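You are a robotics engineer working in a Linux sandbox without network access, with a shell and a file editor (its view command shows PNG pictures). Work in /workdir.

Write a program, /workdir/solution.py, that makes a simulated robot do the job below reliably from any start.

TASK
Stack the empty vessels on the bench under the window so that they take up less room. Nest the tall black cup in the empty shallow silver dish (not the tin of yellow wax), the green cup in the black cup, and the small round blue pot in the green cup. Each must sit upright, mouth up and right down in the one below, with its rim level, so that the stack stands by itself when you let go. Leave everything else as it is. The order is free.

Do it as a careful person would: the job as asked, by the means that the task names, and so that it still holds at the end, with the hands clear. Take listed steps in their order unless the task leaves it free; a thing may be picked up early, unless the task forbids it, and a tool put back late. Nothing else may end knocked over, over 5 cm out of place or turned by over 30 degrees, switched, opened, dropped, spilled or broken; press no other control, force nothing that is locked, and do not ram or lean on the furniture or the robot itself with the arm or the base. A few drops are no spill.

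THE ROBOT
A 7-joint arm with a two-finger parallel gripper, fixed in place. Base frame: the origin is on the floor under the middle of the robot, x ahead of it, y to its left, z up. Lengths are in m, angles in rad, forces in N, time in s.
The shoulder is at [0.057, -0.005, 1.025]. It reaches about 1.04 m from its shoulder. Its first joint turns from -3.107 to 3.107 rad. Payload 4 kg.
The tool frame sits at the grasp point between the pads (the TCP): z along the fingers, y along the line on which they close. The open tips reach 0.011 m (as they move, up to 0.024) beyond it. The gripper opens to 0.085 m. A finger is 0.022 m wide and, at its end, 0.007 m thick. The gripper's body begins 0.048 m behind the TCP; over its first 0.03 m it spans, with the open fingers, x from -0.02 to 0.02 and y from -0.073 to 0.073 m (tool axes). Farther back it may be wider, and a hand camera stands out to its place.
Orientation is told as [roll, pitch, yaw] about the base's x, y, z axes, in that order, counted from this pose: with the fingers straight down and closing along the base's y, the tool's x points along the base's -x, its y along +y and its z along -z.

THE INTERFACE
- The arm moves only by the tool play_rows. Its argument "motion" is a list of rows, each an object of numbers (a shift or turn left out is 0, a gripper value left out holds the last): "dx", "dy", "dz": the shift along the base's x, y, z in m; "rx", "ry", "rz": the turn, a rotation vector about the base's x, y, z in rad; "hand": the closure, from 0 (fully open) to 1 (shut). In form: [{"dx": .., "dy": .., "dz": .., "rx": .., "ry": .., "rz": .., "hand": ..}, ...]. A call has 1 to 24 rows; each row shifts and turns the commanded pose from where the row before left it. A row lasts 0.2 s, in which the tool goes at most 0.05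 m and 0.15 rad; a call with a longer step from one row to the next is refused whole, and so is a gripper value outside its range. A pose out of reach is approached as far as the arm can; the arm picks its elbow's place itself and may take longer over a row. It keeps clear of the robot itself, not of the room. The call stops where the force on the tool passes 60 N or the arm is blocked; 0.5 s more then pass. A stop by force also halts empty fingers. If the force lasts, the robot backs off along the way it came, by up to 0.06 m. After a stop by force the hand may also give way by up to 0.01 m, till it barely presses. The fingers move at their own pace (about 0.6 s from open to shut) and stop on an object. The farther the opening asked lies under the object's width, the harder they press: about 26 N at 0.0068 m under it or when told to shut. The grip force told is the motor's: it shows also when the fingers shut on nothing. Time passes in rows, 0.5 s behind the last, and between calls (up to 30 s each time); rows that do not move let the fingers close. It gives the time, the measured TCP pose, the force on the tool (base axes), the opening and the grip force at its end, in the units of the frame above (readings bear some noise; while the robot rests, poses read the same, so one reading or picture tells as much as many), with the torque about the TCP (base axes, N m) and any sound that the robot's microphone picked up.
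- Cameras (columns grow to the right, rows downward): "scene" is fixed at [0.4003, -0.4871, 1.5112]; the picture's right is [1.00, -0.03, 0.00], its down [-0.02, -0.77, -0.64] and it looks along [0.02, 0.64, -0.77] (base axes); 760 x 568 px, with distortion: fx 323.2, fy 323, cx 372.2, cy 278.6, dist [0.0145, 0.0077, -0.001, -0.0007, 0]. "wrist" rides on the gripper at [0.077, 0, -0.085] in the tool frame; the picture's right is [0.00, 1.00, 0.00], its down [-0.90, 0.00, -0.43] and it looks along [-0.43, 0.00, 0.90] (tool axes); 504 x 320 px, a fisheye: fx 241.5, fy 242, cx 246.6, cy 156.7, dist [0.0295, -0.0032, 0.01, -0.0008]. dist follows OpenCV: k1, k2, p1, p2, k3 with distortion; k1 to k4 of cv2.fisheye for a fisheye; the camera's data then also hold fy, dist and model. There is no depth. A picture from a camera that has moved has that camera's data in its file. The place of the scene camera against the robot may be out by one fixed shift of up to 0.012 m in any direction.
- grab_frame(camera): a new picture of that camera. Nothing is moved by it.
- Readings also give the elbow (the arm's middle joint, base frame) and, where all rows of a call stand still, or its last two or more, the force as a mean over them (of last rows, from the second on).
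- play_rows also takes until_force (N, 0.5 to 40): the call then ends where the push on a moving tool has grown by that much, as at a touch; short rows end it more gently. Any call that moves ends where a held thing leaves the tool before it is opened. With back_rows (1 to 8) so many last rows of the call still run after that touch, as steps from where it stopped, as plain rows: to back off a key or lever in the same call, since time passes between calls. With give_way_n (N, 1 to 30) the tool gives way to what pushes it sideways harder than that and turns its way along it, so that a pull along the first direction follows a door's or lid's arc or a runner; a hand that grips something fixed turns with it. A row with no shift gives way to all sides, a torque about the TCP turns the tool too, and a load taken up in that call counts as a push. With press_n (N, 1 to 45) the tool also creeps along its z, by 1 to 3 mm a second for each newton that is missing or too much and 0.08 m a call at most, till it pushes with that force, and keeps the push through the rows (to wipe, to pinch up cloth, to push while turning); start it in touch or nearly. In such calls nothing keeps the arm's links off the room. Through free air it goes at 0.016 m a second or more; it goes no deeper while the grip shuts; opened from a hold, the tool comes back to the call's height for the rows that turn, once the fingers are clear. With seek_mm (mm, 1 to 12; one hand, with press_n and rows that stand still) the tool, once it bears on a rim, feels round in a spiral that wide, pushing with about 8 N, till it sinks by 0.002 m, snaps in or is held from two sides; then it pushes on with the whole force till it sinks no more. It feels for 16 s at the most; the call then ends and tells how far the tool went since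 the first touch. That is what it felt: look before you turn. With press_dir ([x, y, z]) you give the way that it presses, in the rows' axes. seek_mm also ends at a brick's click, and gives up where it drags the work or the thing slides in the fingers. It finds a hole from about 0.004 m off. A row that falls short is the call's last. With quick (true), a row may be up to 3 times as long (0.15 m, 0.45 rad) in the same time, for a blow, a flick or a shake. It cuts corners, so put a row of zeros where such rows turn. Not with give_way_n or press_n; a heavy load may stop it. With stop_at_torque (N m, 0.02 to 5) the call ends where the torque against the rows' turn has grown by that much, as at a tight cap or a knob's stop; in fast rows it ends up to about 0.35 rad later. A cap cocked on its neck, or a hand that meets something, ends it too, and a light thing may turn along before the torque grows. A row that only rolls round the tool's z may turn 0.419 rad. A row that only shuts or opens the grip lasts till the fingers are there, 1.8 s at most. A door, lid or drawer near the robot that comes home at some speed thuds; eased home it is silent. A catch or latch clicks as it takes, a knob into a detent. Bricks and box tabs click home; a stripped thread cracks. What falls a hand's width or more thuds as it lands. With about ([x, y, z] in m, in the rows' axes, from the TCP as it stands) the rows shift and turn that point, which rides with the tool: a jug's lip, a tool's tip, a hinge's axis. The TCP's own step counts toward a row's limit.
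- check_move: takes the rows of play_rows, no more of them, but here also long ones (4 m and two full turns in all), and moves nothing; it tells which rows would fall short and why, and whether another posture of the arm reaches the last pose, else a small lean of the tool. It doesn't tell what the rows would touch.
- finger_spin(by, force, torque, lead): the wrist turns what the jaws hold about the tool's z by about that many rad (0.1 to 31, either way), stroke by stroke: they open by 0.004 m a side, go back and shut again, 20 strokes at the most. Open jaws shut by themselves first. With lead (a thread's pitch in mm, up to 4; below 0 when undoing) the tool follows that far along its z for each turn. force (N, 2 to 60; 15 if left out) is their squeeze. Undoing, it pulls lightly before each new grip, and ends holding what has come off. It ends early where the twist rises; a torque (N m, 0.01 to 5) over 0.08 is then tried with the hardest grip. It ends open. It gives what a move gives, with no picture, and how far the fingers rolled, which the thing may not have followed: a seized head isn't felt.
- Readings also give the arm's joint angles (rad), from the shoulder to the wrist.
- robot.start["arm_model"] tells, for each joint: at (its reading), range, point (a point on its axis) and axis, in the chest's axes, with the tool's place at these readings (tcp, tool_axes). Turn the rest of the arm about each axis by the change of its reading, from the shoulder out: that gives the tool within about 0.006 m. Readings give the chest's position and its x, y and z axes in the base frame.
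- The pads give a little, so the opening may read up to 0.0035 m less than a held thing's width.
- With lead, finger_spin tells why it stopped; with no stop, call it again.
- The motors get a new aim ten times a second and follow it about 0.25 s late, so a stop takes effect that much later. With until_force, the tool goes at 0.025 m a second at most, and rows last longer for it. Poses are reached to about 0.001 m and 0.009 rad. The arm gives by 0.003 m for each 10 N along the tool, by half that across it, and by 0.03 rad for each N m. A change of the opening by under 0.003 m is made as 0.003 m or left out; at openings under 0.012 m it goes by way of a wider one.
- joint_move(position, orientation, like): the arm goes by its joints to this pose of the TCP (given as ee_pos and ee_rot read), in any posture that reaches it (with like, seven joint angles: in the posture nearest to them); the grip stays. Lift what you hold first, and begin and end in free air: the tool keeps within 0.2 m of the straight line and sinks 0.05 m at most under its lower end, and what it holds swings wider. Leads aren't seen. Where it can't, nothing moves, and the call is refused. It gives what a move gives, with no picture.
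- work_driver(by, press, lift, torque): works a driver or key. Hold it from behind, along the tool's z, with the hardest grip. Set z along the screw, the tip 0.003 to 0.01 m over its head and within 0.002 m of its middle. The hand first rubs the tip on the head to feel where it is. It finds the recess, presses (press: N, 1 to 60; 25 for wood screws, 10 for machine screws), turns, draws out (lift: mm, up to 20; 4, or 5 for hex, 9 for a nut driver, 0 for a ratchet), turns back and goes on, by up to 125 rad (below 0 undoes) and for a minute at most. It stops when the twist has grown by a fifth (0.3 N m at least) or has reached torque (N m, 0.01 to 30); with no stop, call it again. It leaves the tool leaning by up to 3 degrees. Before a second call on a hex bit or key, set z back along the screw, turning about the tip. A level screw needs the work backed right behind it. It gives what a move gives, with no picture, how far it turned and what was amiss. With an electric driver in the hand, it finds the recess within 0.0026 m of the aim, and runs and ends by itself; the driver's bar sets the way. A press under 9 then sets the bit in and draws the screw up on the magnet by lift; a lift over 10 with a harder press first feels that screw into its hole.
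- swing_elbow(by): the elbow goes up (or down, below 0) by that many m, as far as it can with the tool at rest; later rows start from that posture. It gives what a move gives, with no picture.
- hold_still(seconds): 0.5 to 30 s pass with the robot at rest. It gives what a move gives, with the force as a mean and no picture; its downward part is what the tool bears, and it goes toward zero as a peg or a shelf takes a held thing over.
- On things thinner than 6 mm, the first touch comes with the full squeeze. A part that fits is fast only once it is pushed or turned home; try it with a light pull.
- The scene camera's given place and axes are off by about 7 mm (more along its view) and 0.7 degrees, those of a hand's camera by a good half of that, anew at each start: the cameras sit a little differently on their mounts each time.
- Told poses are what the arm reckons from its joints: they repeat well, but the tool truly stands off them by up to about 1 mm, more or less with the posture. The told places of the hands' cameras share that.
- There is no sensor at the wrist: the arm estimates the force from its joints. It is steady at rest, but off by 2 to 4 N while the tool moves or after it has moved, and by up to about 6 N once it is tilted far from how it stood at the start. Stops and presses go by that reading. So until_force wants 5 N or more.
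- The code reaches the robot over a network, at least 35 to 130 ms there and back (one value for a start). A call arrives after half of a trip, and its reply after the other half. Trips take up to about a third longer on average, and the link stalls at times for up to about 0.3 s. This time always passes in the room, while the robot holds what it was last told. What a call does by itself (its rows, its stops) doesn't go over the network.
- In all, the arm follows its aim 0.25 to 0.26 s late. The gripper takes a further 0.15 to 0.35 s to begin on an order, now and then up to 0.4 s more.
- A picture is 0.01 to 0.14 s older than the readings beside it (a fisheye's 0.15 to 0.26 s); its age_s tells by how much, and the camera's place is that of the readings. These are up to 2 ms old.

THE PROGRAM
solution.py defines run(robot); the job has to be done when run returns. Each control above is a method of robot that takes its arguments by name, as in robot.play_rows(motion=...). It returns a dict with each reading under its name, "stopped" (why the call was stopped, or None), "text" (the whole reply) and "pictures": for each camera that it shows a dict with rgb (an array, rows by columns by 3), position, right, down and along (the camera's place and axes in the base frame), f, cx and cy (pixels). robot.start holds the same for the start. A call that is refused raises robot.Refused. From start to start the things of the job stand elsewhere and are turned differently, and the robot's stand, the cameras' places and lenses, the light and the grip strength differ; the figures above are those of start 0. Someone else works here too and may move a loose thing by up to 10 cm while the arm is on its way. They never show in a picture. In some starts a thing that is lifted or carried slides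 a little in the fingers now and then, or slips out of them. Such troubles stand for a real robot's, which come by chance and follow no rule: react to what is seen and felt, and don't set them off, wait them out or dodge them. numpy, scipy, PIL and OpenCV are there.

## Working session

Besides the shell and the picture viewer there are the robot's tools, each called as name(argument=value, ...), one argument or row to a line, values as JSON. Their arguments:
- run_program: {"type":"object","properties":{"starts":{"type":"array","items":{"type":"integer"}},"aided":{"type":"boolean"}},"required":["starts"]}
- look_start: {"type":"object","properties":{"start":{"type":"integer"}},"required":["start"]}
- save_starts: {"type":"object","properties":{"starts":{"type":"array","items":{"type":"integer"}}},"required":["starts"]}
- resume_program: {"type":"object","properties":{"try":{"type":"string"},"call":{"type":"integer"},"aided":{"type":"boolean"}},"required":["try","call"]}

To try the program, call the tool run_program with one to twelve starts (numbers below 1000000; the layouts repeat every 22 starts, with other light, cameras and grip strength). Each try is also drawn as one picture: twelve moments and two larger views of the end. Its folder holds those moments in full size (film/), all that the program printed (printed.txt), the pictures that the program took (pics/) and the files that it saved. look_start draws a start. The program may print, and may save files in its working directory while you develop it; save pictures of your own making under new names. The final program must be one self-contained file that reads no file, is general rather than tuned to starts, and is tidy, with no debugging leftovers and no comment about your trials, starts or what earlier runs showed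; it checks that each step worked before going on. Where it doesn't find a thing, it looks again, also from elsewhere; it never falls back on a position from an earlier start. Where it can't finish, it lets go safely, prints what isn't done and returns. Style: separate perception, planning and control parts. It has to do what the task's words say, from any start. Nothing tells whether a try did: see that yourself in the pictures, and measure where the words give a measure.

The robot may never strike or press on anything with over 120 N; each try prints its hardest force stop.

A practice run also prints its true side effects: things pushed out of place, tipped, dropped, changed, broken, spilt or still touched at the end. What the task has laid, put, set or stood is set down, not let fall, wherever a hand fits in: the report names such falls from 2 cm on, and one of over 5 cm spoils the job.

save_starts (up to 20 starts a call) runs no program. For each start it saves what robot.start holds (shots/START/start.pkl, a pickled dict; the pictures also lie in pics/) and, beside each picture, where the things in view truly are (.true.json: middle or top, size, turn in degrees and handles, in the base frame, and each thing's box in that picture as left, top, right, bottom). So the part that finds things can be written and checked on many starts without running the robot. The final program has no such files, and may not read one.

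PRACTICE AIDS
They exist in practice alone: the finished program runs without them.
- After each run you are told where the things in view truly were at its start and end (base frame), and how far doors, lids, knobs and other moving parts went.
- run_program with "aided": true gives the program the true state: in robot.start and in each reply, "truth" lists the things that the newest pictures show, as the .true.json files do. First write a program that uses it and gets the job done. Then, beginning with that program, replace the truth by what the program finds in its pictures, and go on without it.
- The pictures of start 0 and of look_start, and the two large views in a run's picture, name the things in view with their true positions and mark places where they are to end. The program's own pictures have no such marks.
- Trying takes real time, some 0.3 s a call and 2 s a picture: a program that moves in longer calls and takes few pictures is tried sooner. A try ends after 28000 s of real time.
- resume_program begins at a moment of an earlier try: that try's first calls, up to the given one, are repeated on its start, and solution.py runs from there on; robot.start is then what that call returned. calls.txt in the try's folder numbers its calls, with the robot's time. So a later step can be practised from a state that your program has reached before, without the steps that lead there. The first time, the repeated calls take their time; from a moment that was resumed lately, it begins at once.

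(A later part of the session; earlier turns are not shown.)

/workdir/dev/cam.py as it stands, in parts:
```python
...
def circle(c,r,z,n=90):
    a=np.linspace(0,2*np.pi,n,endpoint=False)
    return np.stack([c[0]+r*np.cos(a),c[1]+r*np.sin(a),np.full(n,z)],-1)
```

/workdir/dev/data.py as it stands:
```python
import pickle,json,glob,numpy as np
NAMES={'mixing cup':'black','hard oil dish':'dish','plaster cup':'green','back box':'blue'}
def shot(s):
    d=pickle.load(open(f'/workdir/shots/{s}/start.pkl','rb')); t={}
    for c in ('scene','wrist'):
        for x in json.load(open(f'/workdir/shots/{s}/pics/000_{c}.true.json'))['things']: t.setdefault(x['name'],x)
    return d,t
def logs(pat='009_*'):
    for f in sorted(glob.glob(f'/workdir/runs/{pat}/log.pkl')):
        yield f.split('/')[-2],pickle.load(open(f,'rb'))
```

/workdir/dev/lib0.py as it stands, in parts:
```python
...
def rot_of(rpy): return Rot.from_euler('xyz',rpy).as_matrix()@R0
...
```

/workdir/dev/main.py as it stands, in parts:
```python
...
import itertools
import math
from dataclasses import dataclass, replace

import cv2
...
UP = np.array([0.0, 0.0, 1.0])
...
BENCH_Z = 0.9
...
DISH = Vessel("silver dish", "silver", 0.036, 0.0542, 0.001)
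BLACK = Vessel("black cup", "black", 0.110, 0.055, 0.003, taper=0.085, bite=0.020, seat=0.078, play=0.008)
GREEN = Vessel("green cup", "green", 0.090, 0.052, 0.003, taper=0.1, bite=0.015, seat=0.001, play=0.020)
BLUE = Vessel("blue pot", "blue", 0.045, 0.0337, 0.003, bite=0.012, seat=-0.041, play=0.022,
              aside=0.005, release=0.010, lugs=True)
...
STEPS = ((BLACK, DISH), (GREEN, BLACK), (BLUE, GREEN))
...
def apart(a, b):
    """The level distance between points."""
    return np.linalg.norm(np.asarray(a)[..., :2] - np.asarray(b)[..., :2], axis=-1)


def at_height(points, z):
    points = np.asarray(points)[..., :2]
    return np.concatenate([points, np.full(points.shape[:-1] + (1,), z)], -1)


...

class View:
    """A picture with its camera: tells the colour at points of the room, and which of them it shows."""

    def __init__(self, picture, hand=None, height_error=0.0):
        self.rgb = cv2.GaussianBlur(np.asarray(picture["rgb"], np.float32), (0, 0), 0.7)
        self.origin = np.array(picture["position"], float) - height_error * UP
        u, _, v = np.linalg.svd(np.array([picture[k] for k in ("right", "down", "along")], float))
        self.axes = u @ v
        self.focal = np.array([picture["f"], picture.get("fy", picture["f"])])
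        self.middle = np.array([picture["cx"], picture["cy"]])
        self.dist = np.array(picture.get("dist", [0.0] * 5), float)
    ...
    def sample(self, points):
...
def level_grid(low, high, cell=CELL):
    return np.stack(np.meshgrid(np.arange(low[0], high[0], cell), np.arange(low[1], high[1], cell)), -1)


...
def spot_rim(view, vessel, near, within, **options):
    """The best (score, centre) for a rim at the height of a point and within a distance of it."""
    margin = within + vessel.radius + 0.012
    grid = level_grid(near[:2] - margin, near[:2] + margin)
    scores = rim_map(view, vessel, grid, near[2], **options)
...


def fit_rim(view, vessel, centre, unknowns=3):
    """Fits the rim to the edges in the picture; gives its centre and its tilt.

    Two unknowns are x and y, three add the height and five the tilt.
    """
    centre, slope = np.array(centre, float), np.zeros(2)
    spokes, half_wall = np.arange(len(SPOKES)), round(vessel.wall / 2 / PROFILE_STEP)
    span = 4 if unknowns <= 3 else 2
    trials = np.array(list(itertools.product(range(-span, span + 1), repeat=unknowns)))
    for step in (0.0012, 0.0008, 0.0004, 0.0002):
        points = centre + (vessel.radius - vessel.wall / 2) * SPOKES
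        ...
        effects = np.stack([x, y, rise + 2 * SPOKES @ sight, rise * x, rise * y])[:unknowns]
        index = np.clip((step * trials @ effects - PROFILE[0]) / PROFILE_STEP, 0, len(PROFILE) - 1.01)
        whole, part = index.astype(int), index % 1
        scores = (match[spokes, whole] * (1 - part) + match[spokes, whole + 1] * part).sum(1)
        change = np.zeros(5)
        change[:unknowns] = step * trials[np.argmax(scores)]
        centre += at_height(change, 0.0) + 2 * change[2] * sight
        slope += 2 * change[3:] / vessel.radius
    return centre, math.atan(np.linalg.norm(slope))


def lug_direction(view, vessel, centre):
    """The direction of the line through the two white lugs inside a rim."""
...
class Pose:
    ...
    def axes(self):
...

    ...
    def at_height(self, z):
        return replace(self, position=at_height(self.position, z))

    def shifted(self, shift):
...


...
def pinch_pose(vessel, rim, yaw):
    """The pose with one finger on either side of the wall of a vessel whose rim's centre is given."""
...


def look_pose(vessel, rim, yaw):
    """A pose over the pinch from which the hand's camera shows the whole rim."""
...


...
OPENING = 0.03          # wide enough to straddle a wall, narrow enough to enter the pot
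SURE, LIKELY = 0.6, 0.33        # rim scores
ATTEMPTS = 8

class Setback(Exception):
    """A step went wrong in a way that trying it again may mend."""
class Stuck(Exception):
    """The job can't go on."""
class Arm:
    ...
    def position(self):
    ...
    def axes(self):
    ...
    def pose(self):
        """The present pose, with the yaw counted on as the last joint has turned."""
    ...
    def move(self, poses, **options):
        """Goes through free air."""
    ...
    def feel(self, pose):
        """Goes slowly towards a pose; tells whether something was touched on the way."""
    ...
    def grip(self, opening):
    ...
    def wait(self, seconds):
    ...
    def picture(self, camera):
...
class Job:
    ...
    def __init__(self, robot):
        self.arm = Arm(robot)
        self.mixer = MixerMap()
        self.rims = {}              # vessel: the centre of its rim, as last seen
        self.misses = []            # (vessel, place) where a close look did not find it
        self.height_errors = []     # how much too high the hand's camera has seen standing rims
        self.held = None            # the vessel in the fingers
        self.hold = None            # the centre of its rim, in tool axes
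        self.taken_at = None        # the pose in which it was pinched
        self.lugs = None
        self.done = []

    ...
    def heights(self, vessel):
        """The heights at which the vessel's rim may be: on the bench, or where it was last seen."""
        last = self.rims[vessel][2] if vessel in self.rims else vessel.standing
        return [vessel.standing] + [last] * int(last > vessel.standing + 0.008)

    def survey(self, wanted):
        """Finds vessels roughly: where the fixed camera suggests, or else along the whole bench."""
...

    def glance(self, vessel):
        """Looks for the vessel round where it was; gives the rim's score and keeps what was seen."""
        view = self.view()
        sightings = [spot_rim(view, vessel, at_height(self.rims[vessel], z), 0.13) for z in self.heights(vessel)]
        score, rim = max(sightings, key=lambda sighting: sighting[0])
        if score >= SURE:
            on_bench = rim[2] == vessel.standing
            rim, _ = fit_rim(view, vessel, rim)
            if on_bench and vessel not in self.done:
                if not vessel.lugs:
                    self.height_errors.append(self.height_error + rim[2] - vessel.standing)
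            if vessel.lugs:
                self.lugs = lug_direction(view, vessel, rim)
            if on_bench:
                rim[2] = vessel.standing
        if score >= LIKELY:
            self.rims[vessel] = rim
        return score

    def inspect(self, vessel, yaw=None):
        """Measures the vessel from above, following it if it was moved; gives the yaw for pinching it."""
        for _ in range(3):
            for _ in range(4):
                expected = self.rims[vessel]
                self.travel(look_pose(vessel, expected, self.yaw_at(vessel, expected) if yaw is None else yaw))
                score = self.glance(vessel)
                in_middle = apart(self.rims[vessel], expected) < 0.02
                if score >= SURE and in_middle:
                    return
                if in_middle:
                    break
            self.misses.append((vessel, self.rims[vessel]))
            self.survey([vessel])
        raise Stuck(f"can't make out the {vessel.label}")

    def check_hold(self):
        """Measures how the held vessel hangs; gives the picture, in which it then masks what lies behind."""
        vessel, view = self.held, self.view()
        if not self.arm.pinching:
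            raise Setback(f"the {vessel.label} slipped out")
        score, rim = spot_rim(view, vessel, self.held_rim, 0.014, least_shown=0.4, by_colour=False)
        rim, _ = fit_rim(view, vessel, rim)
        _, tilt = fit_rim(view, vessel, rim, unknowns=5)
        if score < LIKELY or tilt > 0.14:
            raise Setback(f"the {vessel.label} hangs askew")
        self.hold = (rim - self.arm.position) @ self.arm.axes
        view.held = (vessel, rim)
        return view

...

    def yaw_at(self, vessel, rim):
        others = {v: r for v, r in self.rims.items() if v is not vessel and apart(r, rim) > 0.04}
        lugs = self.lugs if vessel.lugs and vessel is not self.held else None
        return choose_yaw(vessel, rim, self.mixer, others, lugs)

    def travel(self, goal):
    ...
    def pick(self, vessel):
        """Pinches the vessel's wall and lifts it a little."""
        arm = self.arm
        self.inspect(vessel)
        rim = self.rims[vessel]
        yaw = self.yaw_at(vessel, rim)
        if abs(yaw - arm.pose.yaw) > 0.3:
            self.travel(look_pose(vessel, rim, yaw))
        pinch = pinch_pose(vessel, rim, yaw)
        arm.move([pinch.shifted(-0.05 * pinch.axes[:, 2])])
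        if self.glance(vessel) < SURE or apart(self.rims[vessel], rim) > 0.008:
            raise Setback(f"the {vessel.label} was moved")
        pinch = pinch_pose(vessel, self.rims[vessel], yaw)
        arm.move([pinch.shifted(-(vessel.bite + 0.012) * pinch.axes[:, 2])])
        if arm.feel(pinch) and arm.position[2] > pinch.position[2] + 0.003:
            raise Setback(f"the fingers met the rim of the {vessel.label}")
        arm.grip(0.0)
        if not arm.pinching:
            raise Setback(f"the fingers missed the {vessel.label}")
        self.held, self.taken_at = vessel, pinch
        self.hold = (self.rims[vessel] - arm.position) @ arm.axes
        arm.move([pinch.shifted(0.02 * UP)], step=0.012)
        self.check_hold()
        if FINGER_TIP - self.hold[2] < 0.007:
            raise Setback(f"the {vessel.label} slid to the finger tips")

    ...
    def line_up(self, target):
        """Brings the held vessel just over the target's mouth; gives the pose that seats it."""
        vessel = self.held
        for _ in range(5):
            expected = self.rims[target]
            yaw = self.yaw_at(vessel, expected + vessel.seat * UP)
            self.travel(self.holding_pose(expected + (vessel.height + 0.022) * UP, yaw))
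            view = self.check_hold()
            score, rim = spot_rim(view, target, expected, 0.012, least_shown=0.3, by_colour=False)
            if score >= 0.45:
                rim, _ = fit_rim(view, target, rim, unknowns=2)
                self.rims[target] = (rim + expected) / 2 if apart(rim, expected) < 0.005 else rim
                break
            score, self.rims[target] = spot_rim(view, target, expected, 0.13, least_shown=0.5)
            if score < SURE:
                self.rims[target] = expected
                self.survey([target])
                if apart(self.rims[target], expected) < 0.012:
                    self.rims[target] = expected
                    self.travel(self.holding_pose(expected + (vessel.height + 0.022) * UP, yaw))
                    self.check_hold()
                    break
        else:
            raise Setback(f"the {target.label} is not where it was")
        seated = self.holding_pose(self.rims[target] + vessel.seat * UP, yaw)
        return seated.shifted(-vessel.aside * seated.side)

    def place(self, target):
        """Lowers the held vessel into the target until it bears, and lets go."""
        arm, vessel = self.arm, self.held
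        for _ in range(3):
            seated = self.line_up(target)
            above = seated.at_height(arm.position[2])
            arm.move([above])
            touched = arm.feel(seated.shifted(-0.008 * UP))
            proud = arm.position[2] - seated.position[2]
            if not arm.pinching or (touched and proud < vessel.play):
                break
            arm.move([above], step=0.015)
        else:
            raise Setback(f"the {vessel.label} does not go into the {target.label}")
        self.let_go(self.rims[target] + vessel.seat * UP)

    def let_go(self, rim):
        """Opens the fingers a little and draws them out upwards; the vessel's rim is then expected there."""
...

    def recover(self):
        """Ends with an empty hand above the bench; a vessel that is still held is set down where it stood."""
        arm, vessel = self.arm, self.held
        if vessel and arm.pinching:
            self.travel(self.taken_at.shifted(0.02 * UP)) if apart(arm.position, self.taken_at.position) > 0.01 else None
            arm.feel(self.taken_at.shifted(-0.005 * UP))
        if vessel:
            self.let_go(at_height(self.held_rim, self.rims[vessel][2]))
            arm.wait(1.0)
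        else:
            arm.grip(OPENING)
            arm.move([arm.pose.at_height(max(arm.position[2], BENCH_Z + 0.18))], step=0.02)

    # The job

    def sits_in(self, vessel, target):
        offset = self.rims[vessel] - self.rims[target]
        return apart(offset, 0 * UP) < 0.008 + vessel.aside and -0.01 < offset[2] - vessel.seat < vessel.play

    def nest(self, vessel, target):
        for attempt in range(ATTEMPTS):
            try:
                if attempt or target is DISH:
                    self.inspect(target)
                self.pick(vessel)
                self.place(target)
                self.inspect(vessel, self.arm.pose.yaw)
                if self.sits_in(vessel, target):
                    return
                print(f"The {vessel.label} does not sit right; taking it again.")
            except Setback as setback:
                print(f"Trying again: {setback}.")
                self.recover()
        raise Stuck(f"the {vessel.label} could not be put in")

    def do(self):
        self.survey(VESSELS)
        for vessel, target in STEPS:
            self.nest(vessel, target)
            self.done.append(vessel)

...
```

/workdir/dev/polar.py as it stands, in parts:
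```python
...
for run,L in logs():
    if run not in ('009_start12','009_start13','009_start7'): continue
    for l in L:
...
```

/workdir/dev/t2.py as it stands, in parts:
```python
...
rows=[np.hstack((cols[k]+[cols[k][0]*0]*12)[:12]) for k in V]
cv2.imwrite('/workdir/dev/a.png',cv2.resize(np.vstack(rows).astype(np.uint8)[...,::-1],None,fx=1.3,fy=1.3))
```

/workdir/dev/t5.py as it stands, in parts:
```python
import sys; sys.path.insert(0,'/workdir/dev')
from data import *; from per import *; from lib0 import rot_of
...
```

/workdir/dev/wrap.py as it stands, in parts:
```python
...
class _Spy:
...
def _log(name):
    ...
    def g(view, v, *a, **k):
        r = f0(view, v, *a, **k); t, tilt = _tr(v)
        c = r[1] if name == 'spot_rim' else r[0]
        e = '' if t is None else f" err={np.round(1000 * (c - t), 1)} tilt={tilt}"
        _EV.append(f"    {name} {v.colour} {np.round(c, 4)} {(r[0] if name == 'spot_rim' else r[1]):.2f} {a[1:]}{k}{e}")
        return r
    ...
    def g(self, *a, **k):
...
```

```bash
cd /workdir; cut -c1-190 runs/010_start0/events.txt | sed 's/F=.*q=/q=/' | head -128 | tail -112 | grep -v "^  pic"
```

```text
inspect ['silver'] truth silver[ 0.527 -0.022  0.936]/0 black[0.403 0.228 1.01 ]/0 green[ 0.412 -0.215  0.99 ]/0 blue[ 0.375 -0.348  0.946]/0
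  play_rows t=17.3 p=[0.473, -0.0072, 1.0796] r=[0.002, 0.002, 1.309] gap=0.0304 gf=0.1 q=[-0.035, 0.246, -0.019, 1.464, 0.005, 1.433, -1.817] 
    spot_rim silver [ 0.5238 -0.0182  0.936 ] 0.87 (0.13,){} err=[-3.2  3.8  0. ] tilt=0
    fit_rim silver [ 0.5232 -0.0196  0.936 ] 0.00 (){} err=[-3.8  2.4  0. ] tilt=0
pick ['black'] truth silver[ 0.527 -0.022  0.936]/0 black[0.403 0.228 1.01 ]/0 green[ 0.412 -0.215  0.99 ]/0 blue[ 0.375 -0.348  0.946]/0
inspect ['black'] truth silver[ 0.527 -0.022  0.936]/0 black[0.403 0.228 1.01 ]/0 green[ 0.412 -0.215  0.99 ]/0 blue[ 0.375 -0.348  0.946]/0
  play_rows t=19.8 p=[0.3482, 0.2083, 1.1206] r=[-0.086, 0.001, 1.941] gap=0.0304 gf=0.0 q=[0.344, 0.049, -0.318, 1.576, 0.042, 1.436, -1.864] 
    spot_rim black [0.397 0.229 1.01 ] 0.89 (0.13,){} err=[-6.  1.  0.] tilt=0
    fit_rim black [0.3991 0.2282 1.0092] 0.00 (){} err=[-3.9  0.2 -0.8] tilt=0
  play_rows t=20.8 p=[0.347, 0.2078, 1.0634] r=[-0.086, -0.001, 1.941] gap=0.0304 gf=0.0 q=[0.346, 0.068, -0.319, 1.74, 0.049, 1.255, -1.876] 
    spot_rim black [0.3981 0.2292 1.01  ] 0.90 (0.13,){} err=[-4.9  1.2  0. ] tilt=0
    fit_rim black [0.3996 0.2287 1.0096] 0.00 (){} err=[-3.4  0.7 -0.4] tilt=0
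  play_rows t=21.7 p=[0.3484, 0.2082, 1.0462] r=[-0.084, 0.0, 1.941] gap=0.0304 gf=0.0 q=[0.347, 0.082, -0.319, 1.782, 0.054, 1.201, -1.885] 
  play_rows t=23.5 p=[0.3509, 0.2097, 1.0138] r=[-0.084, 0.001, 1.932] gap=0.0304 gf=0.1 q=[0.356, 0.119, -0.319, 1.854, 0.072, 1.096, -1.911] 
  play_rows t=24.9 p=[0.3512, 0.2098, 1.014] r=[-0.087, 0.0, 1.93] gap=0.0032 gf=21.1 q=[0.356, 0.117, -0.319, 1.855, 0.07, 1.094, -1.911] 
  play_rows t=25.8 p=[0.3501, 0.2097, 1.0332] r=[-0.082, 0.0, 1.939] gap=0.0032 gf=21.6 q=[0.353, 0.099, -0.318, 1.806, 0.061, 1.162, -1.892] 
    spot_rim black [0.3933 0.23   1.0289] 0.96 (0.014,){'least_shown': 0.4, 'by_colour': False} err=[-5.7  2.  -0.1] tilt=1
    fit_rim black [0.3951 0.2289 1.0265] 0.00 (){} err=[-3.9  0.9 -2.5] tilt=1
    fit_rim black [0.3961 0.2306 1.0241] 0.03 (){'unknowns': 5} err=[-2.9  2.6 -4.9] tilt=1
place ['silver'] truth silver[ 0.527 -0.022  0.936]/0 black[0.399 0.228 1.029]/1 green[ 0.412 -0.215  0.99 ]/0 blue[ 0.375 -0.348  0.946]/0
  play_rows t=29.5 p=[0.4766, -0.0086, 1.0747] r=[-0.087, 0.002, 1.316] gap=0.0032 gf=21.3 q=[0.003, 0.194, 0.012, 1.553, 0.021, 1.311, -1.82] 
    spot_rim black [ 0.5254 -0.0182  1.0683] 0.93 (0.014,){'least_shown': 0.4, 'by_colour': False} err=[-1.6  3.8 -2.7] tilt=0
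    fit_rim black [ 0.5246 -0.0189  1.0687] 0.00 (){} err=[-2.4  3.1 -2.3] tilt=0
    fit_rim black [ 0.525  -0.0188  1.0683] 0.01 (){'unknowns': 5} err=[-2.   3.2 -2.7] tilt=0
    spot_rim silver [ 0.523  -0.0198  0.936 ] 0.87 (0.012,){'least_shown': 0.3, 'by_colour': False} err=[-4.   2.2  0. ] tilt=0
    fit_rim silver [ 0.5254 -0.0194  0.936 ] 0.00 (){'unknowns': 2} err=[-1.6  2.6  0. ] tilt=0
  play_rows t=30.4 p=[0.4759, -0.0085, 1.0748] r=[-0.083, -0.007, 1.307] gap=0.0032 gf=21.5 q=[-0.002, 0.192, 0.014, 1.553, 0.01, 1.312, -1.82] 
  play_rows t=33.7 p=[0.4759, -0.009, 1.0182] r=[-0.091, 0.0, 1.308] gap=0.0032 gf=21.4 q=[-0.04, 0.227, -0.038, 1.696, 0.035, 1.131, -1.845] stopped in row 8: the force 
let_go [] truth silver[ 0.529 -0.022  0.936]/0 black[ 0.526 -0.024  1.014]/0 green[ 0.412 -0.215  0.99 ]/0 blue[ 0.375 -0.348  0.946]/0
  play_rows t=35.1 p=[0.476, -0.009, 1.0182] r=[-0.082, 0.002, 1.307] gap=0.0148 gf=0.1 q=[-0.04, 0.232, -0.038, 1.688, 0.035, 1.143, -1.843] 
  play_rows t=36.7 p=[0.4762, -0.0092, 1.104] r=[-0.082, 0.002, 1.307] gap=0.0148 gf=0.0 q=[-0.031, 0.188, -0.028, 1.466, 0.028, 1.408, -1.833] 
inspect ['black'] truth silver[ 0.529 -0.022  0.936]/0 black[ 0.526 -0.023  1.014]/0 green[ 0.412 -0.215  0.99 ]/0 blue[ 0.375 -0.348  0.946]/0
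  play_rows t=38.0 p=[0.4743, -0.0057, 1.1238] r=[-0.089, 0.0, 1.307] gap=0.0301 gf=0.0 q=[-0.024, 0.176, -0.03, 1.417, 0.028, 1.463, -1.841] 
    spot_rim black [ 0.5273 -0.0205  1.01  ] 0.95 (0.13,){} err=[ 1.3  2.5 -4. ] tilt=0
    fit_rim black [ 0.5242 -0.0202  1.0124] 0.00 (){} err=[-1.8  2.8 -1.6] tilt=0
pick ['green'] truth silver[ 0.529 -0.022  0.936]/0 black[ 0.526 -0.023  1.014]/0 green[ 0.412 -0.215  0.99 ]/0 blue[ 0.375 -0.348  0.946]/0
inspect ['green'] truth silver[ 0.529 -0.022  0.936]/0 black[ 0.526 -0.023  1.014]/0 green[ 0.412 -0.215  0.99 ]/0 blue[ 0.375 -0.348  0.946]/0
  play_rows t=40.6 p=[0.3763, -0.1762, 1.0999] r=[-0.098, -0.005, 0.824] gap=0.0301 gf=0.0 q=[-0.295, 0.044, 0.211, 1.648, 0.009, 1.356, -1.813] 
    spot_rim green [ 0.412 -0.21   0.99 ] 0.95 (0.13,){} err=[0. 5. 0.] tilt=0
    fit_rim green [ 0.4128 -0.2102  0.9876] 0.00 (){} err=[ 0.8  4.8 -2.4] tilt=0
  play_rows t=42.4 p=[0.3723, -0.1731, 1.0489] r=[-0.101, 0.002, 0.813] gap=0.0301 gf=0.1 q=[-0.29, 0.056, 0.208, 1.799, 0.017, 1.19, -1.836] 
    spot_rim green [ 0.4108 -0.2102  0.99  ] 0.93 (0.13,){} err=[-1.2  4.8  0. ] tilt=0
    fit_rim green [ 0.4122 -0.2104  0.9884] 0.00 (){} err=[ 0.2  4.6 -1.6] tilt=0
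  play_rows t=43.3 p=[0.3731, -0.174, 1.0258] r=[-0.1, 0.002, 0.824] gap=0.0301 gf=0.0 q=[-0.295, 0.077, 0.209, 1.854, 0.01, 1.117, -1.82] 
  play_rows t=44.9 p=[0.3763, -0.1763, 0.9987] r=[-0.099, 0.002, 0.815] gap=0.0301 gf=0.0 q=[-0.298, 0.113, 0.213, 1.906, 0.003, 1.028, -1.819] 
  play_rows t=46.3 p=[0.3764, -0.1765, 0.9991] r=[-0.103, 0.0, 0.814] gap=0.0056 gf=24.2 q=[-0.298, 0.112, 0.213, 1.908, 0.003, 1.026, -1.82] 
  play_rows t=47.2 p=[0.3751, -0.1763, 1.0195] r=[-0.098, 0.002, 0.824] gap=0.0056 gf=24.3 q=[-0.295, 0.091, 0.213, 1.861, 0.007, 1.098, -1.813] 
    spot_rim green [ 0.4092 -0.2039  1.0102] 0.90 (0.014,){'least_shown': 0.4, 'by_colour': False} err=[-1.8  6.1  0.2] tilt=1
    fit_rim green [ 0.4119 -0.2061  1.0078] 0.00 (){} err=[ 0.9  3.9 -2.2] tilt=1
    fit_rim green [ 0.4118 -0.2059  1.0082] 0.01 (){'unknowns': 5} err=[ 0.8  4.1 -1.8] tilt=1
place ['black'] truth silver[ 0.529 -0.022  0.936]/0 black[ 0.526 -0.023  1.014]/0 green[ 0.411 -0.21   1.01 ]/1 blue[ 0.375 -0.348  0.946]/0
  play_rows t=50.4 p=[0.4786, -0.0108, 1.1333] r=[-0.101, -0.005, 1.306] gap=0.0043 gf=22.6 q=[-0.016, 0.176, -0.002, 1.388, 0.021, 1.48, -1.824] 
    spot_rim green [ 0.5231 -0.02    1.1217] 0.90 (0.014,){'least_shown': 0.4, 'by_colour': False} err=[-2.9  4.  -1.3] tilt=1
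    fit_rim green [ 0.5245 -0.0211  1.1209] 0.00 (){} err=[-1.5  2.9 -2.1] tilt=1
    fit_rim green [ 0.5247 -0.0213  1.1209] 0.01 (){'unknowns': 5} err=[-1.3  2.7 -2.1] tilt=1
    spot_rim black [ 0.5252 -0.0192  1.01  ] 0.95 (0.012,){'least_shown': 0.3, 'by_colour': False} err=[-0.8  3.8 -4. ] tilt=0
    fit_rim black [ 0.5254 -0.0202  1.01  ] 0.00 (){'unknowns': 2} err=[-0.6  2.8 -4. ] tilt=0
  play_rows t=51.3 p=[0.4782, -0.0107, 1.1332] r=[-0.101, -0.004, 1.306] gap=0.0043 gf=23.3 q=[-0.016, 0.176, -0.003, 1.388, 0.023, 1.478, -1.824] 
  play_rows t=56.1 p=[0.4789, -0.0103, 1.0387] r=[-0.1, 0.005, 1.315] gap=0.0043 gf=23.1 q=[-0.009, 0.211, -0.002, 1.649, 0.031, 1.187, -1.831] stopped in row 13: the forc
let_go [] truth silver[ 0.529 -0.022  0.936]/0 black[ 0.526 -0.024  1.014]/0 green[ 0.526 -0.024  1.028]/1 blue[ 0.375 -0.348  0.946]/0
  play_rows t=57.5 p=[0.4788, -0.0103, 1.0388] r=[-0.1, 0.005, 1.315] gap=0.0148 gf=0.1 q=[-0.009, 0.211, -0.002, 1.649, 0.031, 1.187, -1.831] 
  play_rows t=58.9 p=[0.4785, -0.0102, 1.1009] r=[-0.101, 0.004, 1.315] gap=0.0148 gf=0.0 q=[-0.002, 0.182, 0.005, 1.484, 0.028, 1.381, -1.824] 
inspect ['green'] truth silver[ 0.529 -0.022  0.936]/0 black[ 0.526 -0.023  1.014]/0 green[ 0.527 -0.024  1.014]/1 blue[ 0.375 -0.348  0.946]/0
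  play_rows t=60.2 p=[0.4767, -0.0082, 1.1205] r=[-0.098, -0.003, 1.314] gap=0.0301 gf=0.0 q=[-0.003, 0.175, 0.005, 1.431, 0.019, 1.44, -1.82] 
    spot_rim green [ 0.5248 -0.0142  0.99  ] 0.86 (0.13,){} err=[ -2.2   9.8 -24. ] tilt=1
    spot_rim green [ 0.5268 -0.0202  1.011 ] 0.91 (0.13,){} err=[-0.2  3.8 -3. ] tilt=1
    fit_rim green [ 0.5249 -0.022   1.0166] 0.00 (){} err=[-2.1  2.   2.6] tilt=1
pick ['blue'] truth silver[ 0.529 -0.022  0.936]/0 black[ 0.526 -0.023  1.014]/0 green[ 0.527 -0.024  1.014]/1 blue[ 0.375 -0.348  0.946]/0
inspect ['blue'] truth silver[ 0.529 -0.022  0.936]/0 black[ 0.526 -0.023  1.014]/0 green[ 0.527 -0.024  1.014]/1 blue[ 0.375 -0.348  0.946]/0
  play_rows t=63.6 p=[0.3633, -0.3147, 1.0798] r=[0.0, 0.0, 0.534] gap=0.0301 gf=0.1 q=[-0.525, 0.305, 0.398, 1.4, -0.119, 1.457, -1.688] 
    spot_rim blue [ 0.3783 -0.3417  0.945 ] 0.90 (0.13,){} err=[ 3.3  6.3 -0.5] tilt=0
    fit_rim blue [ 0.3773 -0.3433  0.9418] 0.00 (){} err=[ 2.3  4.7 -3.7] tilt=0
  play_rows t=65.6 p=[0.3612, -0.3178, 1.0087] r=[0.0, 0.0, 0.524] gap=0.0301 gf=0.0 q=[-0.531, 0.349, 0.398, 1.576, -0.141, 1.246, -1.665] 
    spot_rim blue [ 0.3756 -0.345   0.945 ] 0.87 (0.13,){} err=[ 0.6  3.  -0.5] tilt=0
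    fit_rim blue [ 0.3762 -0.3435  0.9434] 0.00 (){} err=[ 1.2  4.5 -2.1] tilt=0
  play_rows t=66.6 p=[0.361, -0.3161, 0.9804] r=[0.001, 0.0, 0.524] gap=0.0301 gf=0.0 q=[-0.532, 0.374, 0.394, 1.637, -0.154, 1.162, -1.655] 
  play_rows t=68.1 p=[0.3603, -0.3171, 0.956] r=[0.002, 0.0, 0.533] gap=0.0301 gf=0.0 q=[-0.565, 0.398, 0.353, 1.681, -0.152, 1.093, -1.646] 
  play_rows t=69.3 p=[0.3606, -0.3176, 0.9574] r=[-0.005, -0.002, 0.534] gap=0.0052 gf=22.9 q=[-0.564, 0.393, 0.353, 1.684, -0.152, 1.087, -1.646] 
  play_rows t=71.0 p=[0.3603, -0.3168, 0.9751] r=[0.002, 0.0, 0.532] gap=0.0049 gf=23.1 q=[-0.559, 0.377, 0.36, 1.646, -0.143, 1.147, -1.655] 
    spot_rim blue [ 0.3741 -0.3404  0.9625] 0.82 (0.014,){'least_shown': 0.4, 'by_colour': False} err=[ 0.1  1.6 -0. ] tilt=3
    fit_rim blue [ 0.3774 -0.3382  0.9569] 0.00 (){} err=[ 3.4  3.8 -5.6] tilt=3
    fit_rim blue [ 0.3768 -0.3384  0.9577] 0.02 (){'unknowns': 5} err=[ 2.8  3.6 -4.8] tilt=3
recover [] truth silver[ 0.529 -0.022  0.936]/0 black[ 0.526 -0.023  1.014]/0 green[ 0.527 -0.024  1.014]/1 blue[ 0.374 -0.342  0.962]/3
  play_rows t=72.8 p=[0.3615, -0.3174, 0.9582] r=[0.0, -0.002, 0.524] gap=0.0049 gf=22.8 q=[-0.559, 0.396, 0.36, 1.676, -0.155, 1.096, -1.655] stopped in row 3: the force 
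let_go [] truth silver[ 0.529 -0.022  0.936]/0 black[ 0.526 -0.023  1.014]/0 green[ 0.527 -0.024  1.014]/1 blue[ 0.375 -0.343  0.946]/2
  play_rows t=74.3 p=[0.3607, -0.3172, 0.9572] r=[0.004, 0.007, 0.524] gap=0.0101 gf=0.0 q=[-0.555, 0.4, 0.363, 1.674, -0.148, 1.1, -1.66] 
  play_rows t=75.6 p=[0.3611, -0.3171, 1.036] r=[0.007, -0.005, 0.524] gap=0.0101 gf=0.0 q=[-0.548, 0.33, 0.38, 1.508, -0.131, 1.333, -1.676] 
  hold_still t=77.2 p=[0.361, -0.3172, 1.0355] r=[0.007, -0.005, 0.524] gap=0.0101 gf=0.1 q=[-0.548, 0.332, 0.38, 1.508, -0.131, 1.333, -1.676] 
inspect ['green'] truth silver[ 0.529 -0.022  0.936]/0 black[ 0.526 -0.023  1.014]/0 green[ 0.527 -0.024  1.014]/1 blue[ 0.374 -0.343  0.946]/0
  play_rows t=80.1 p=[0.4766, -0.0084, 1.1259] r=[-0.1, 0.005, 1.307] gap=0.0301 gf=0.1 q=[0.028, 0.173, 0.035, 1.415, 0.023, 1.459, -1.827] 
    spot_rim green [ 0.5229 -0.014   0.99  ] 0.86 (0.13,){} err=[ -4.1  10.  -24. ] tilt=1
    spot_rim green [ 0.5249 -0.022   1.0166] 0.94 (0.13,){} err=[-2.1  2.   2.6] tilt=1
    fit_rim green [ 0.5245 -0.0224  1.0166] 0.00 (){} err=[-2.5  1.6  2.6] tilt=1
pick ['blue'] truth silver[ 0.529 -0.022  0.936]/0 black[ 0.526 -0.023  1.014]/0 green[ 0.527 -0.024  1.014]/1 blue[ 0.374 -0.343  0.946]/0
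inspect ['blue'] truth silver[ 0.529 -0.022  0.936]/0 black[ 0.526 -0.023  1.014]/0 green[ 0.527 -0.024  1.014]/1 blue[ 0.374 -0.343  0.946]/0
  play_rows t=83.0 p=[0.3626, -0.313, 1.0805] r=[-0.002, -0.003, 0.541] gap=0.0301 gf=0.0 q=[-0.541, 0.3, 0.377, 1.405, -0.112, 1.457, -1.688] 
```

```bash
cd /workdir; cat > dev/t6.py <<'E'
import sys; sys.path.insert(0,'/workdir/dev')
from data import *; import main as M; from main import *; from lib0 import rot_of
ims=[]
for run,L in logs():
    es=[]; its=[]
    for l in L:
        if l['cam']!='wrist' or ' ' not in l['tag']: continue
        st,nm=l['tag'].split(' ',1); R=rot_of(l['rot']); v=View(l['pic'],(l['p'],R,l['gap']))
        t=l['truth'][nm]; ves={'black':BLACK,'green':GREEN,'blue':BLUE}[NAMES[nm]]; c=np.array([*t['centre'][:2],t['centre'][2]+ves.height/2])
        if ves is BLACK: es.append(R.T@(fit_rim(v,ves,c)[0]-c))
        if ves is BLUE and st in('pre','held','after'): its.append((st,v,R,c,l))
    m=np.median(es,0)
    if run not in('009_start12','009_start13','009_start19','009_start35'): continue
    for st,v,R,c,l in its:
        c=c+R@m; g=level_grid((-0.045,-0.045),(0.045,0.045),0.0002)
        P=c+g[...,:1]*at_height(R[:,1],0)+g[...,1:]*at_height(-R[:,0],0)
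        im,_=v.sample(P); im=np.clip(im,0,255).astype(np.uint8)[...,::-1].copy()
        for r in (0.0337,0.0307):
            for a in np.arange(0,6.28,0.1): cv2.circle(im,(int(225+r/0.0002*np.cos(a)),int(225+r/0.0002*np.sin(a))),1,(0,0,255),-1)
        cv2.putText(im,st,(5,20),0,0.6,(0,0,255),2); ims.append(im[:450,:450])
cv2.imwrite('/workdir/dev/a.png',np.hstack([np.vstack(ims[i:i+3]) for i in range(0,12,3)]))
E
python3 dev/t6.py
```

```text
(no output)
```

View /workdir/dev/a.png

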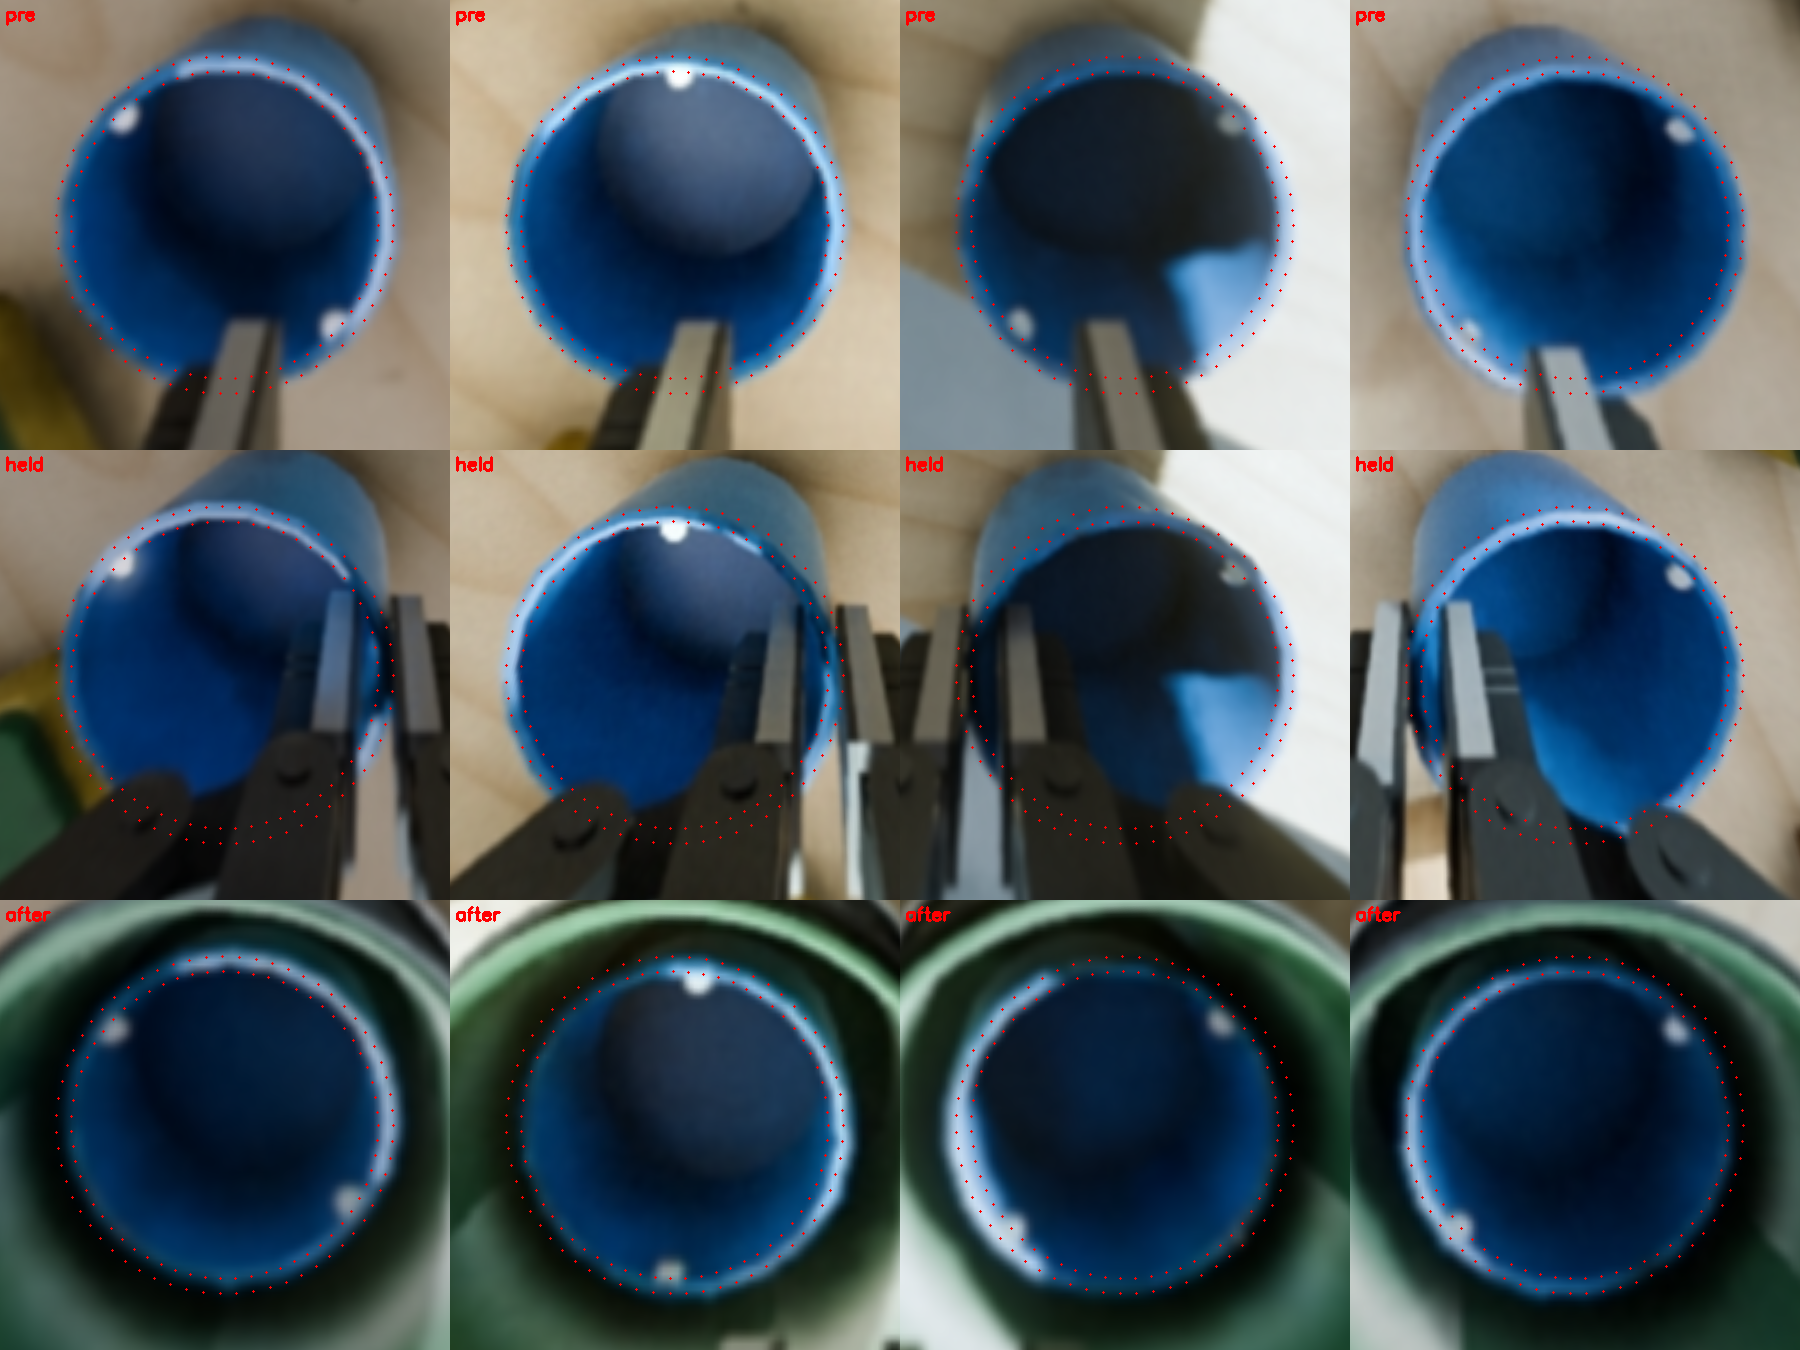

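```bash
cd /workdir; python3 - <<'E'
s=open('dev/main.py').read()
def rep(a,b):
    global s
    assert s.count(a)==1,a
    s=s.replace(a,b)
def between(a,b,new):
    global s
    i=s.index(a); j=s.index(b,i); s=s[:i]+new+s[j:]
rep('0.045, 0.0337,','0.045, 0.033,')
rep('''def fit_rim(view, vessel, centre, unknowns=3):
    """Fits the rim to the edges in the picture; gives its centre and its tilt.
''','''def fit_rim(view, vessel, centre, unknowns=3):
    """Fits the rim to the edges in the picture.
''')
rep('return centre, math.atan(np.linalg.norm(slope))','return Fit(centre, math.atan(np.linalg.norm(slope)), scores.max())')
rep('''

class View:''','''
Fit = namedtuple("Fit", "centre tilt match")


class View:''')
rep('import math\n','import math\nfrom collections import namedtuple\n')
rep('''        self.misses = [] ''','''        self.measured = {}          # vessel: the close picture that gave its rim, while that still holds
        self.misses = [] ''')
rep("        self.lugs = None\n","")
rep('''        """The heights at which the vessel's rim may be: on the bench, or where it was last seen."""
        last = self.rims[vessel][2] if vessel in self.rims else vessel.standing
        return [vessel.standing] + [last] * int(last > vessel.standing + 0.008)
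''','''        """The heights at which the vessel's rim may be: where it was last seen or left, or on the bench."""
        last = self.rims[vessel][2] if vessel in self.rims else vessel.standing
        return [last, vessel.standing] if last > vessel.standing + 0.008 else [last]
''')
between('    def glance(','    def check_hold(','''    def glance(self, vessel):
        """Looks for the vessel round where it was; gives the rim's score and keeps what was seen."""
        view = self.view()
        sightings = [spot_rim(view, vessel, at_height(self.rims[vessel], z), 0.13) for z in self.heights(vessel)]
        best, rough = max(sightings, key=lambda sighting: sighting[0])
        if best >= SURE:
            fits = [(fit_rim(view, vessel, rim), rim[2]) for score, rim in sightings if score >= SURE]
            fit, height = max(fits, key=lambda entry: entry[0].match)
            on_bench = height == vessel.standing and abs(fit.centre[2] - height) < 0.014
            if on_bench and vessel is not BLUE:     # its rim is too small to tell its distance well
                self.height_errors.append(self.height_error + fit.centre[2] - height)
            self.rims[vessel] = at_height(fit.centre, height) if on_bench else fit.centre
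            self.measured[vessel] = view
        elif best >= LIKELY:
            self.rims[vessel] = rough
        return best

    def inspect(self, vessel):
        """Measures the vessel from above; follows it if it was moved, and searches anew if it is gone."""
        for _ in range(3):
            for _ in range(4):
                expected = self.rims[vessel]
                self.travel(look_pose(vessel, expected, self.yaw_at(vessel, expected)))
                score = self.glance(vessel)
                if apart(self.rims[vessel], expected) < 0.02:
                    break
            if score >= SURE:
                return
            self.misses.append((vessel, self.rims[vessel]))
            self.survey([vessel])
        raise Stuck(f"can't make out the {vessel.label}")

''')
rep('''        rim, _ = fit_rim(view, vessel, rim)
        _, tilt = fit_rim(view, vessel, rim, unknowns=5)
        if score < LIKELY or tilt > 0.14:''','''        rim = fit_rim(view, vessel, rim).centre
        if score < LIKELY or fit_rim(view, vessel, rim, unknowns=5).tilt > 0.14:''')
rep('''    def yaw_at(self, vessel, rim):''','''    def yaw_at(self, vessel, rim, lugs=None):''')
rep('''        lugs = self.lugs if vessel.lugs and vessel is not self.held else None
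''','')
rep('''        self.inspect(vessel)
        rim = self.rims[vessel]
        yaw = self.yaw_at(vessel, rim)
        if abs(yaw - arm.pose.yaw) > 0.3:
            self.travel(look_pose(vessel, rim, yaw))
        pinch = pinch_pose(vessel, rim, yaw)
        arm.move([pinch.shifted(-0.05 * pinch.axes[:, 2])])
        if self.glance(vessel) < SURE or apart(self.rims[vessel], rim) > 0.008:''','''        rim = self.rims[vessel]
        yaw = self.yaw_at(vessel, rim, lug_direction(self.measured[vessel], vessel, rim) if vessel.lugs else None)
        pinch = pinch_pose(vessel, rim, yaw)
        arm.move([look_pose(vessel, rim, yaw), pinch.shifted(-0.05 * pinch.axes[:, 2])])
        if self.glance(vessel) < SURE or apart(self.rims[vessel], rim) > 0.012:''')
rep("self.hold[2] < 0.007","self.hold[2] < 0.005")
rep("rim, _ = fit_rim(view, target, rim, unknowns=2)","rim = fit_rim(view, target, rim, unknowns=2).centre")
between('    def recover(','    def do(','''    def recover(self):
        """Ends with an empty hand above the bench; a vessel that is still held is set down where it stood."""
        arm, vessel = self.arm, self.held
        if vessel is None:
            arm.grip(OPENING)
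            arm.move([arm.pose.at_height(max(arm.position[2], BENCH_Z + 0.18))], step=0.02)
            return
        if arm.pinching:
            if apart(arm.position, self.taken_at.position) > 0.01:
                self.travel(self.taken_at.shifted((self.rims[vessel][2] - vessel.standing + 0.1) * UP))
            arm.feel(self.taken_at.shifted(-0.005 * UP))
        self.let_go(self.resting_place(vessel))
        arm.wait(1.0)

    def resting_place(self, vessel):
        """Where the rim comes to rest if the vessel leaves the fingers here: in its target or on the bench."""
        target, rim = dict(STEPS)[vessel], self.held_rim
        if apart(rim, self.rims[target]) < 0.03:
            return self.rims[target] + vessel.seat * UP
        return at_height(rim, vessel.standing)

    # The job

    def sits_in(self, vessel, target):
        """Whether the vessel, as just measured, stands level and right down in the target."""
        view, rim = self.measured[vessel], self.rims[vessel]
        proud = rim[2] - self.rims[target][2] - vessel.seat
        if apart(rim, self.rims[target]) > 0.01 + vessel.aside or not -0.012 < proud < vessel.play:
            return False
        if target is DISH:      # its floor is too thin to tell by height, so its rim must show round the foot
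            view.held = (vessel, rim)
            score, _ = spot_rim(view, DISH, at_height(rim, DISH.standing), 0.01, least_shown=0.25, by_colour=False)
            view.held = None
            if score < LIKELY:
                return False
        return fit_rim(view, vessel, rim, unknowns=5).tilt < 0.12

    def nest(self, vessel, target):
        for _ in range(ATTEMPTS):
            try:
                if target not in self.measured:
                    self.inspect(target)
                self.inspect(vessel)
                if self.sits_in(vessel, target):
                    return
                if self.rims[vessel][2] < self.rims[target][2] and apart(self.rims[vessel], self.rims[target]) < 0.03:
                    raise Stuck(f"the {vessel.label} sits askew where the fingers can't take it again")
                self.pick(vessel)
                self.place(target)
            except Setback as setback:
                print(f"Trying again: {setback}.")
                self.recover()
        raise Stuck(f"the {vessel.label} could not be put in")

''')
rep('''        else:
            raise Setback(f"the {vessel.label} does not go into''','''        else:
            del self.measured[target]
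            raise Setback(f"the {vessel.label} does not go into''')
rep('''        else:
            raise Setback(f"the {target.label} is not where''','''        else:
            del self.measured[target]
            raise Setback(f"the {target.label} is not where''')
rep("ATTEMPTS = 8","ATTEMPTS = 10")
open('dev/main.py','w').write(s)
w=open('dev/wrap.py').read()
w=w.replace("""{(r[0] if name == 'spot_rim' else r[1]):.2f}""","""{(r[0] if name == 'spot_rim' else r[1]):.2f} {'' if name == 'spot_rim' else round(r[2])}""")
open('dev/wrap.py','w').write(w)
E
cat dev/main.py dev/wrap.py > solution.py; python3 -c "import solution"
```

```text
(no output)
```

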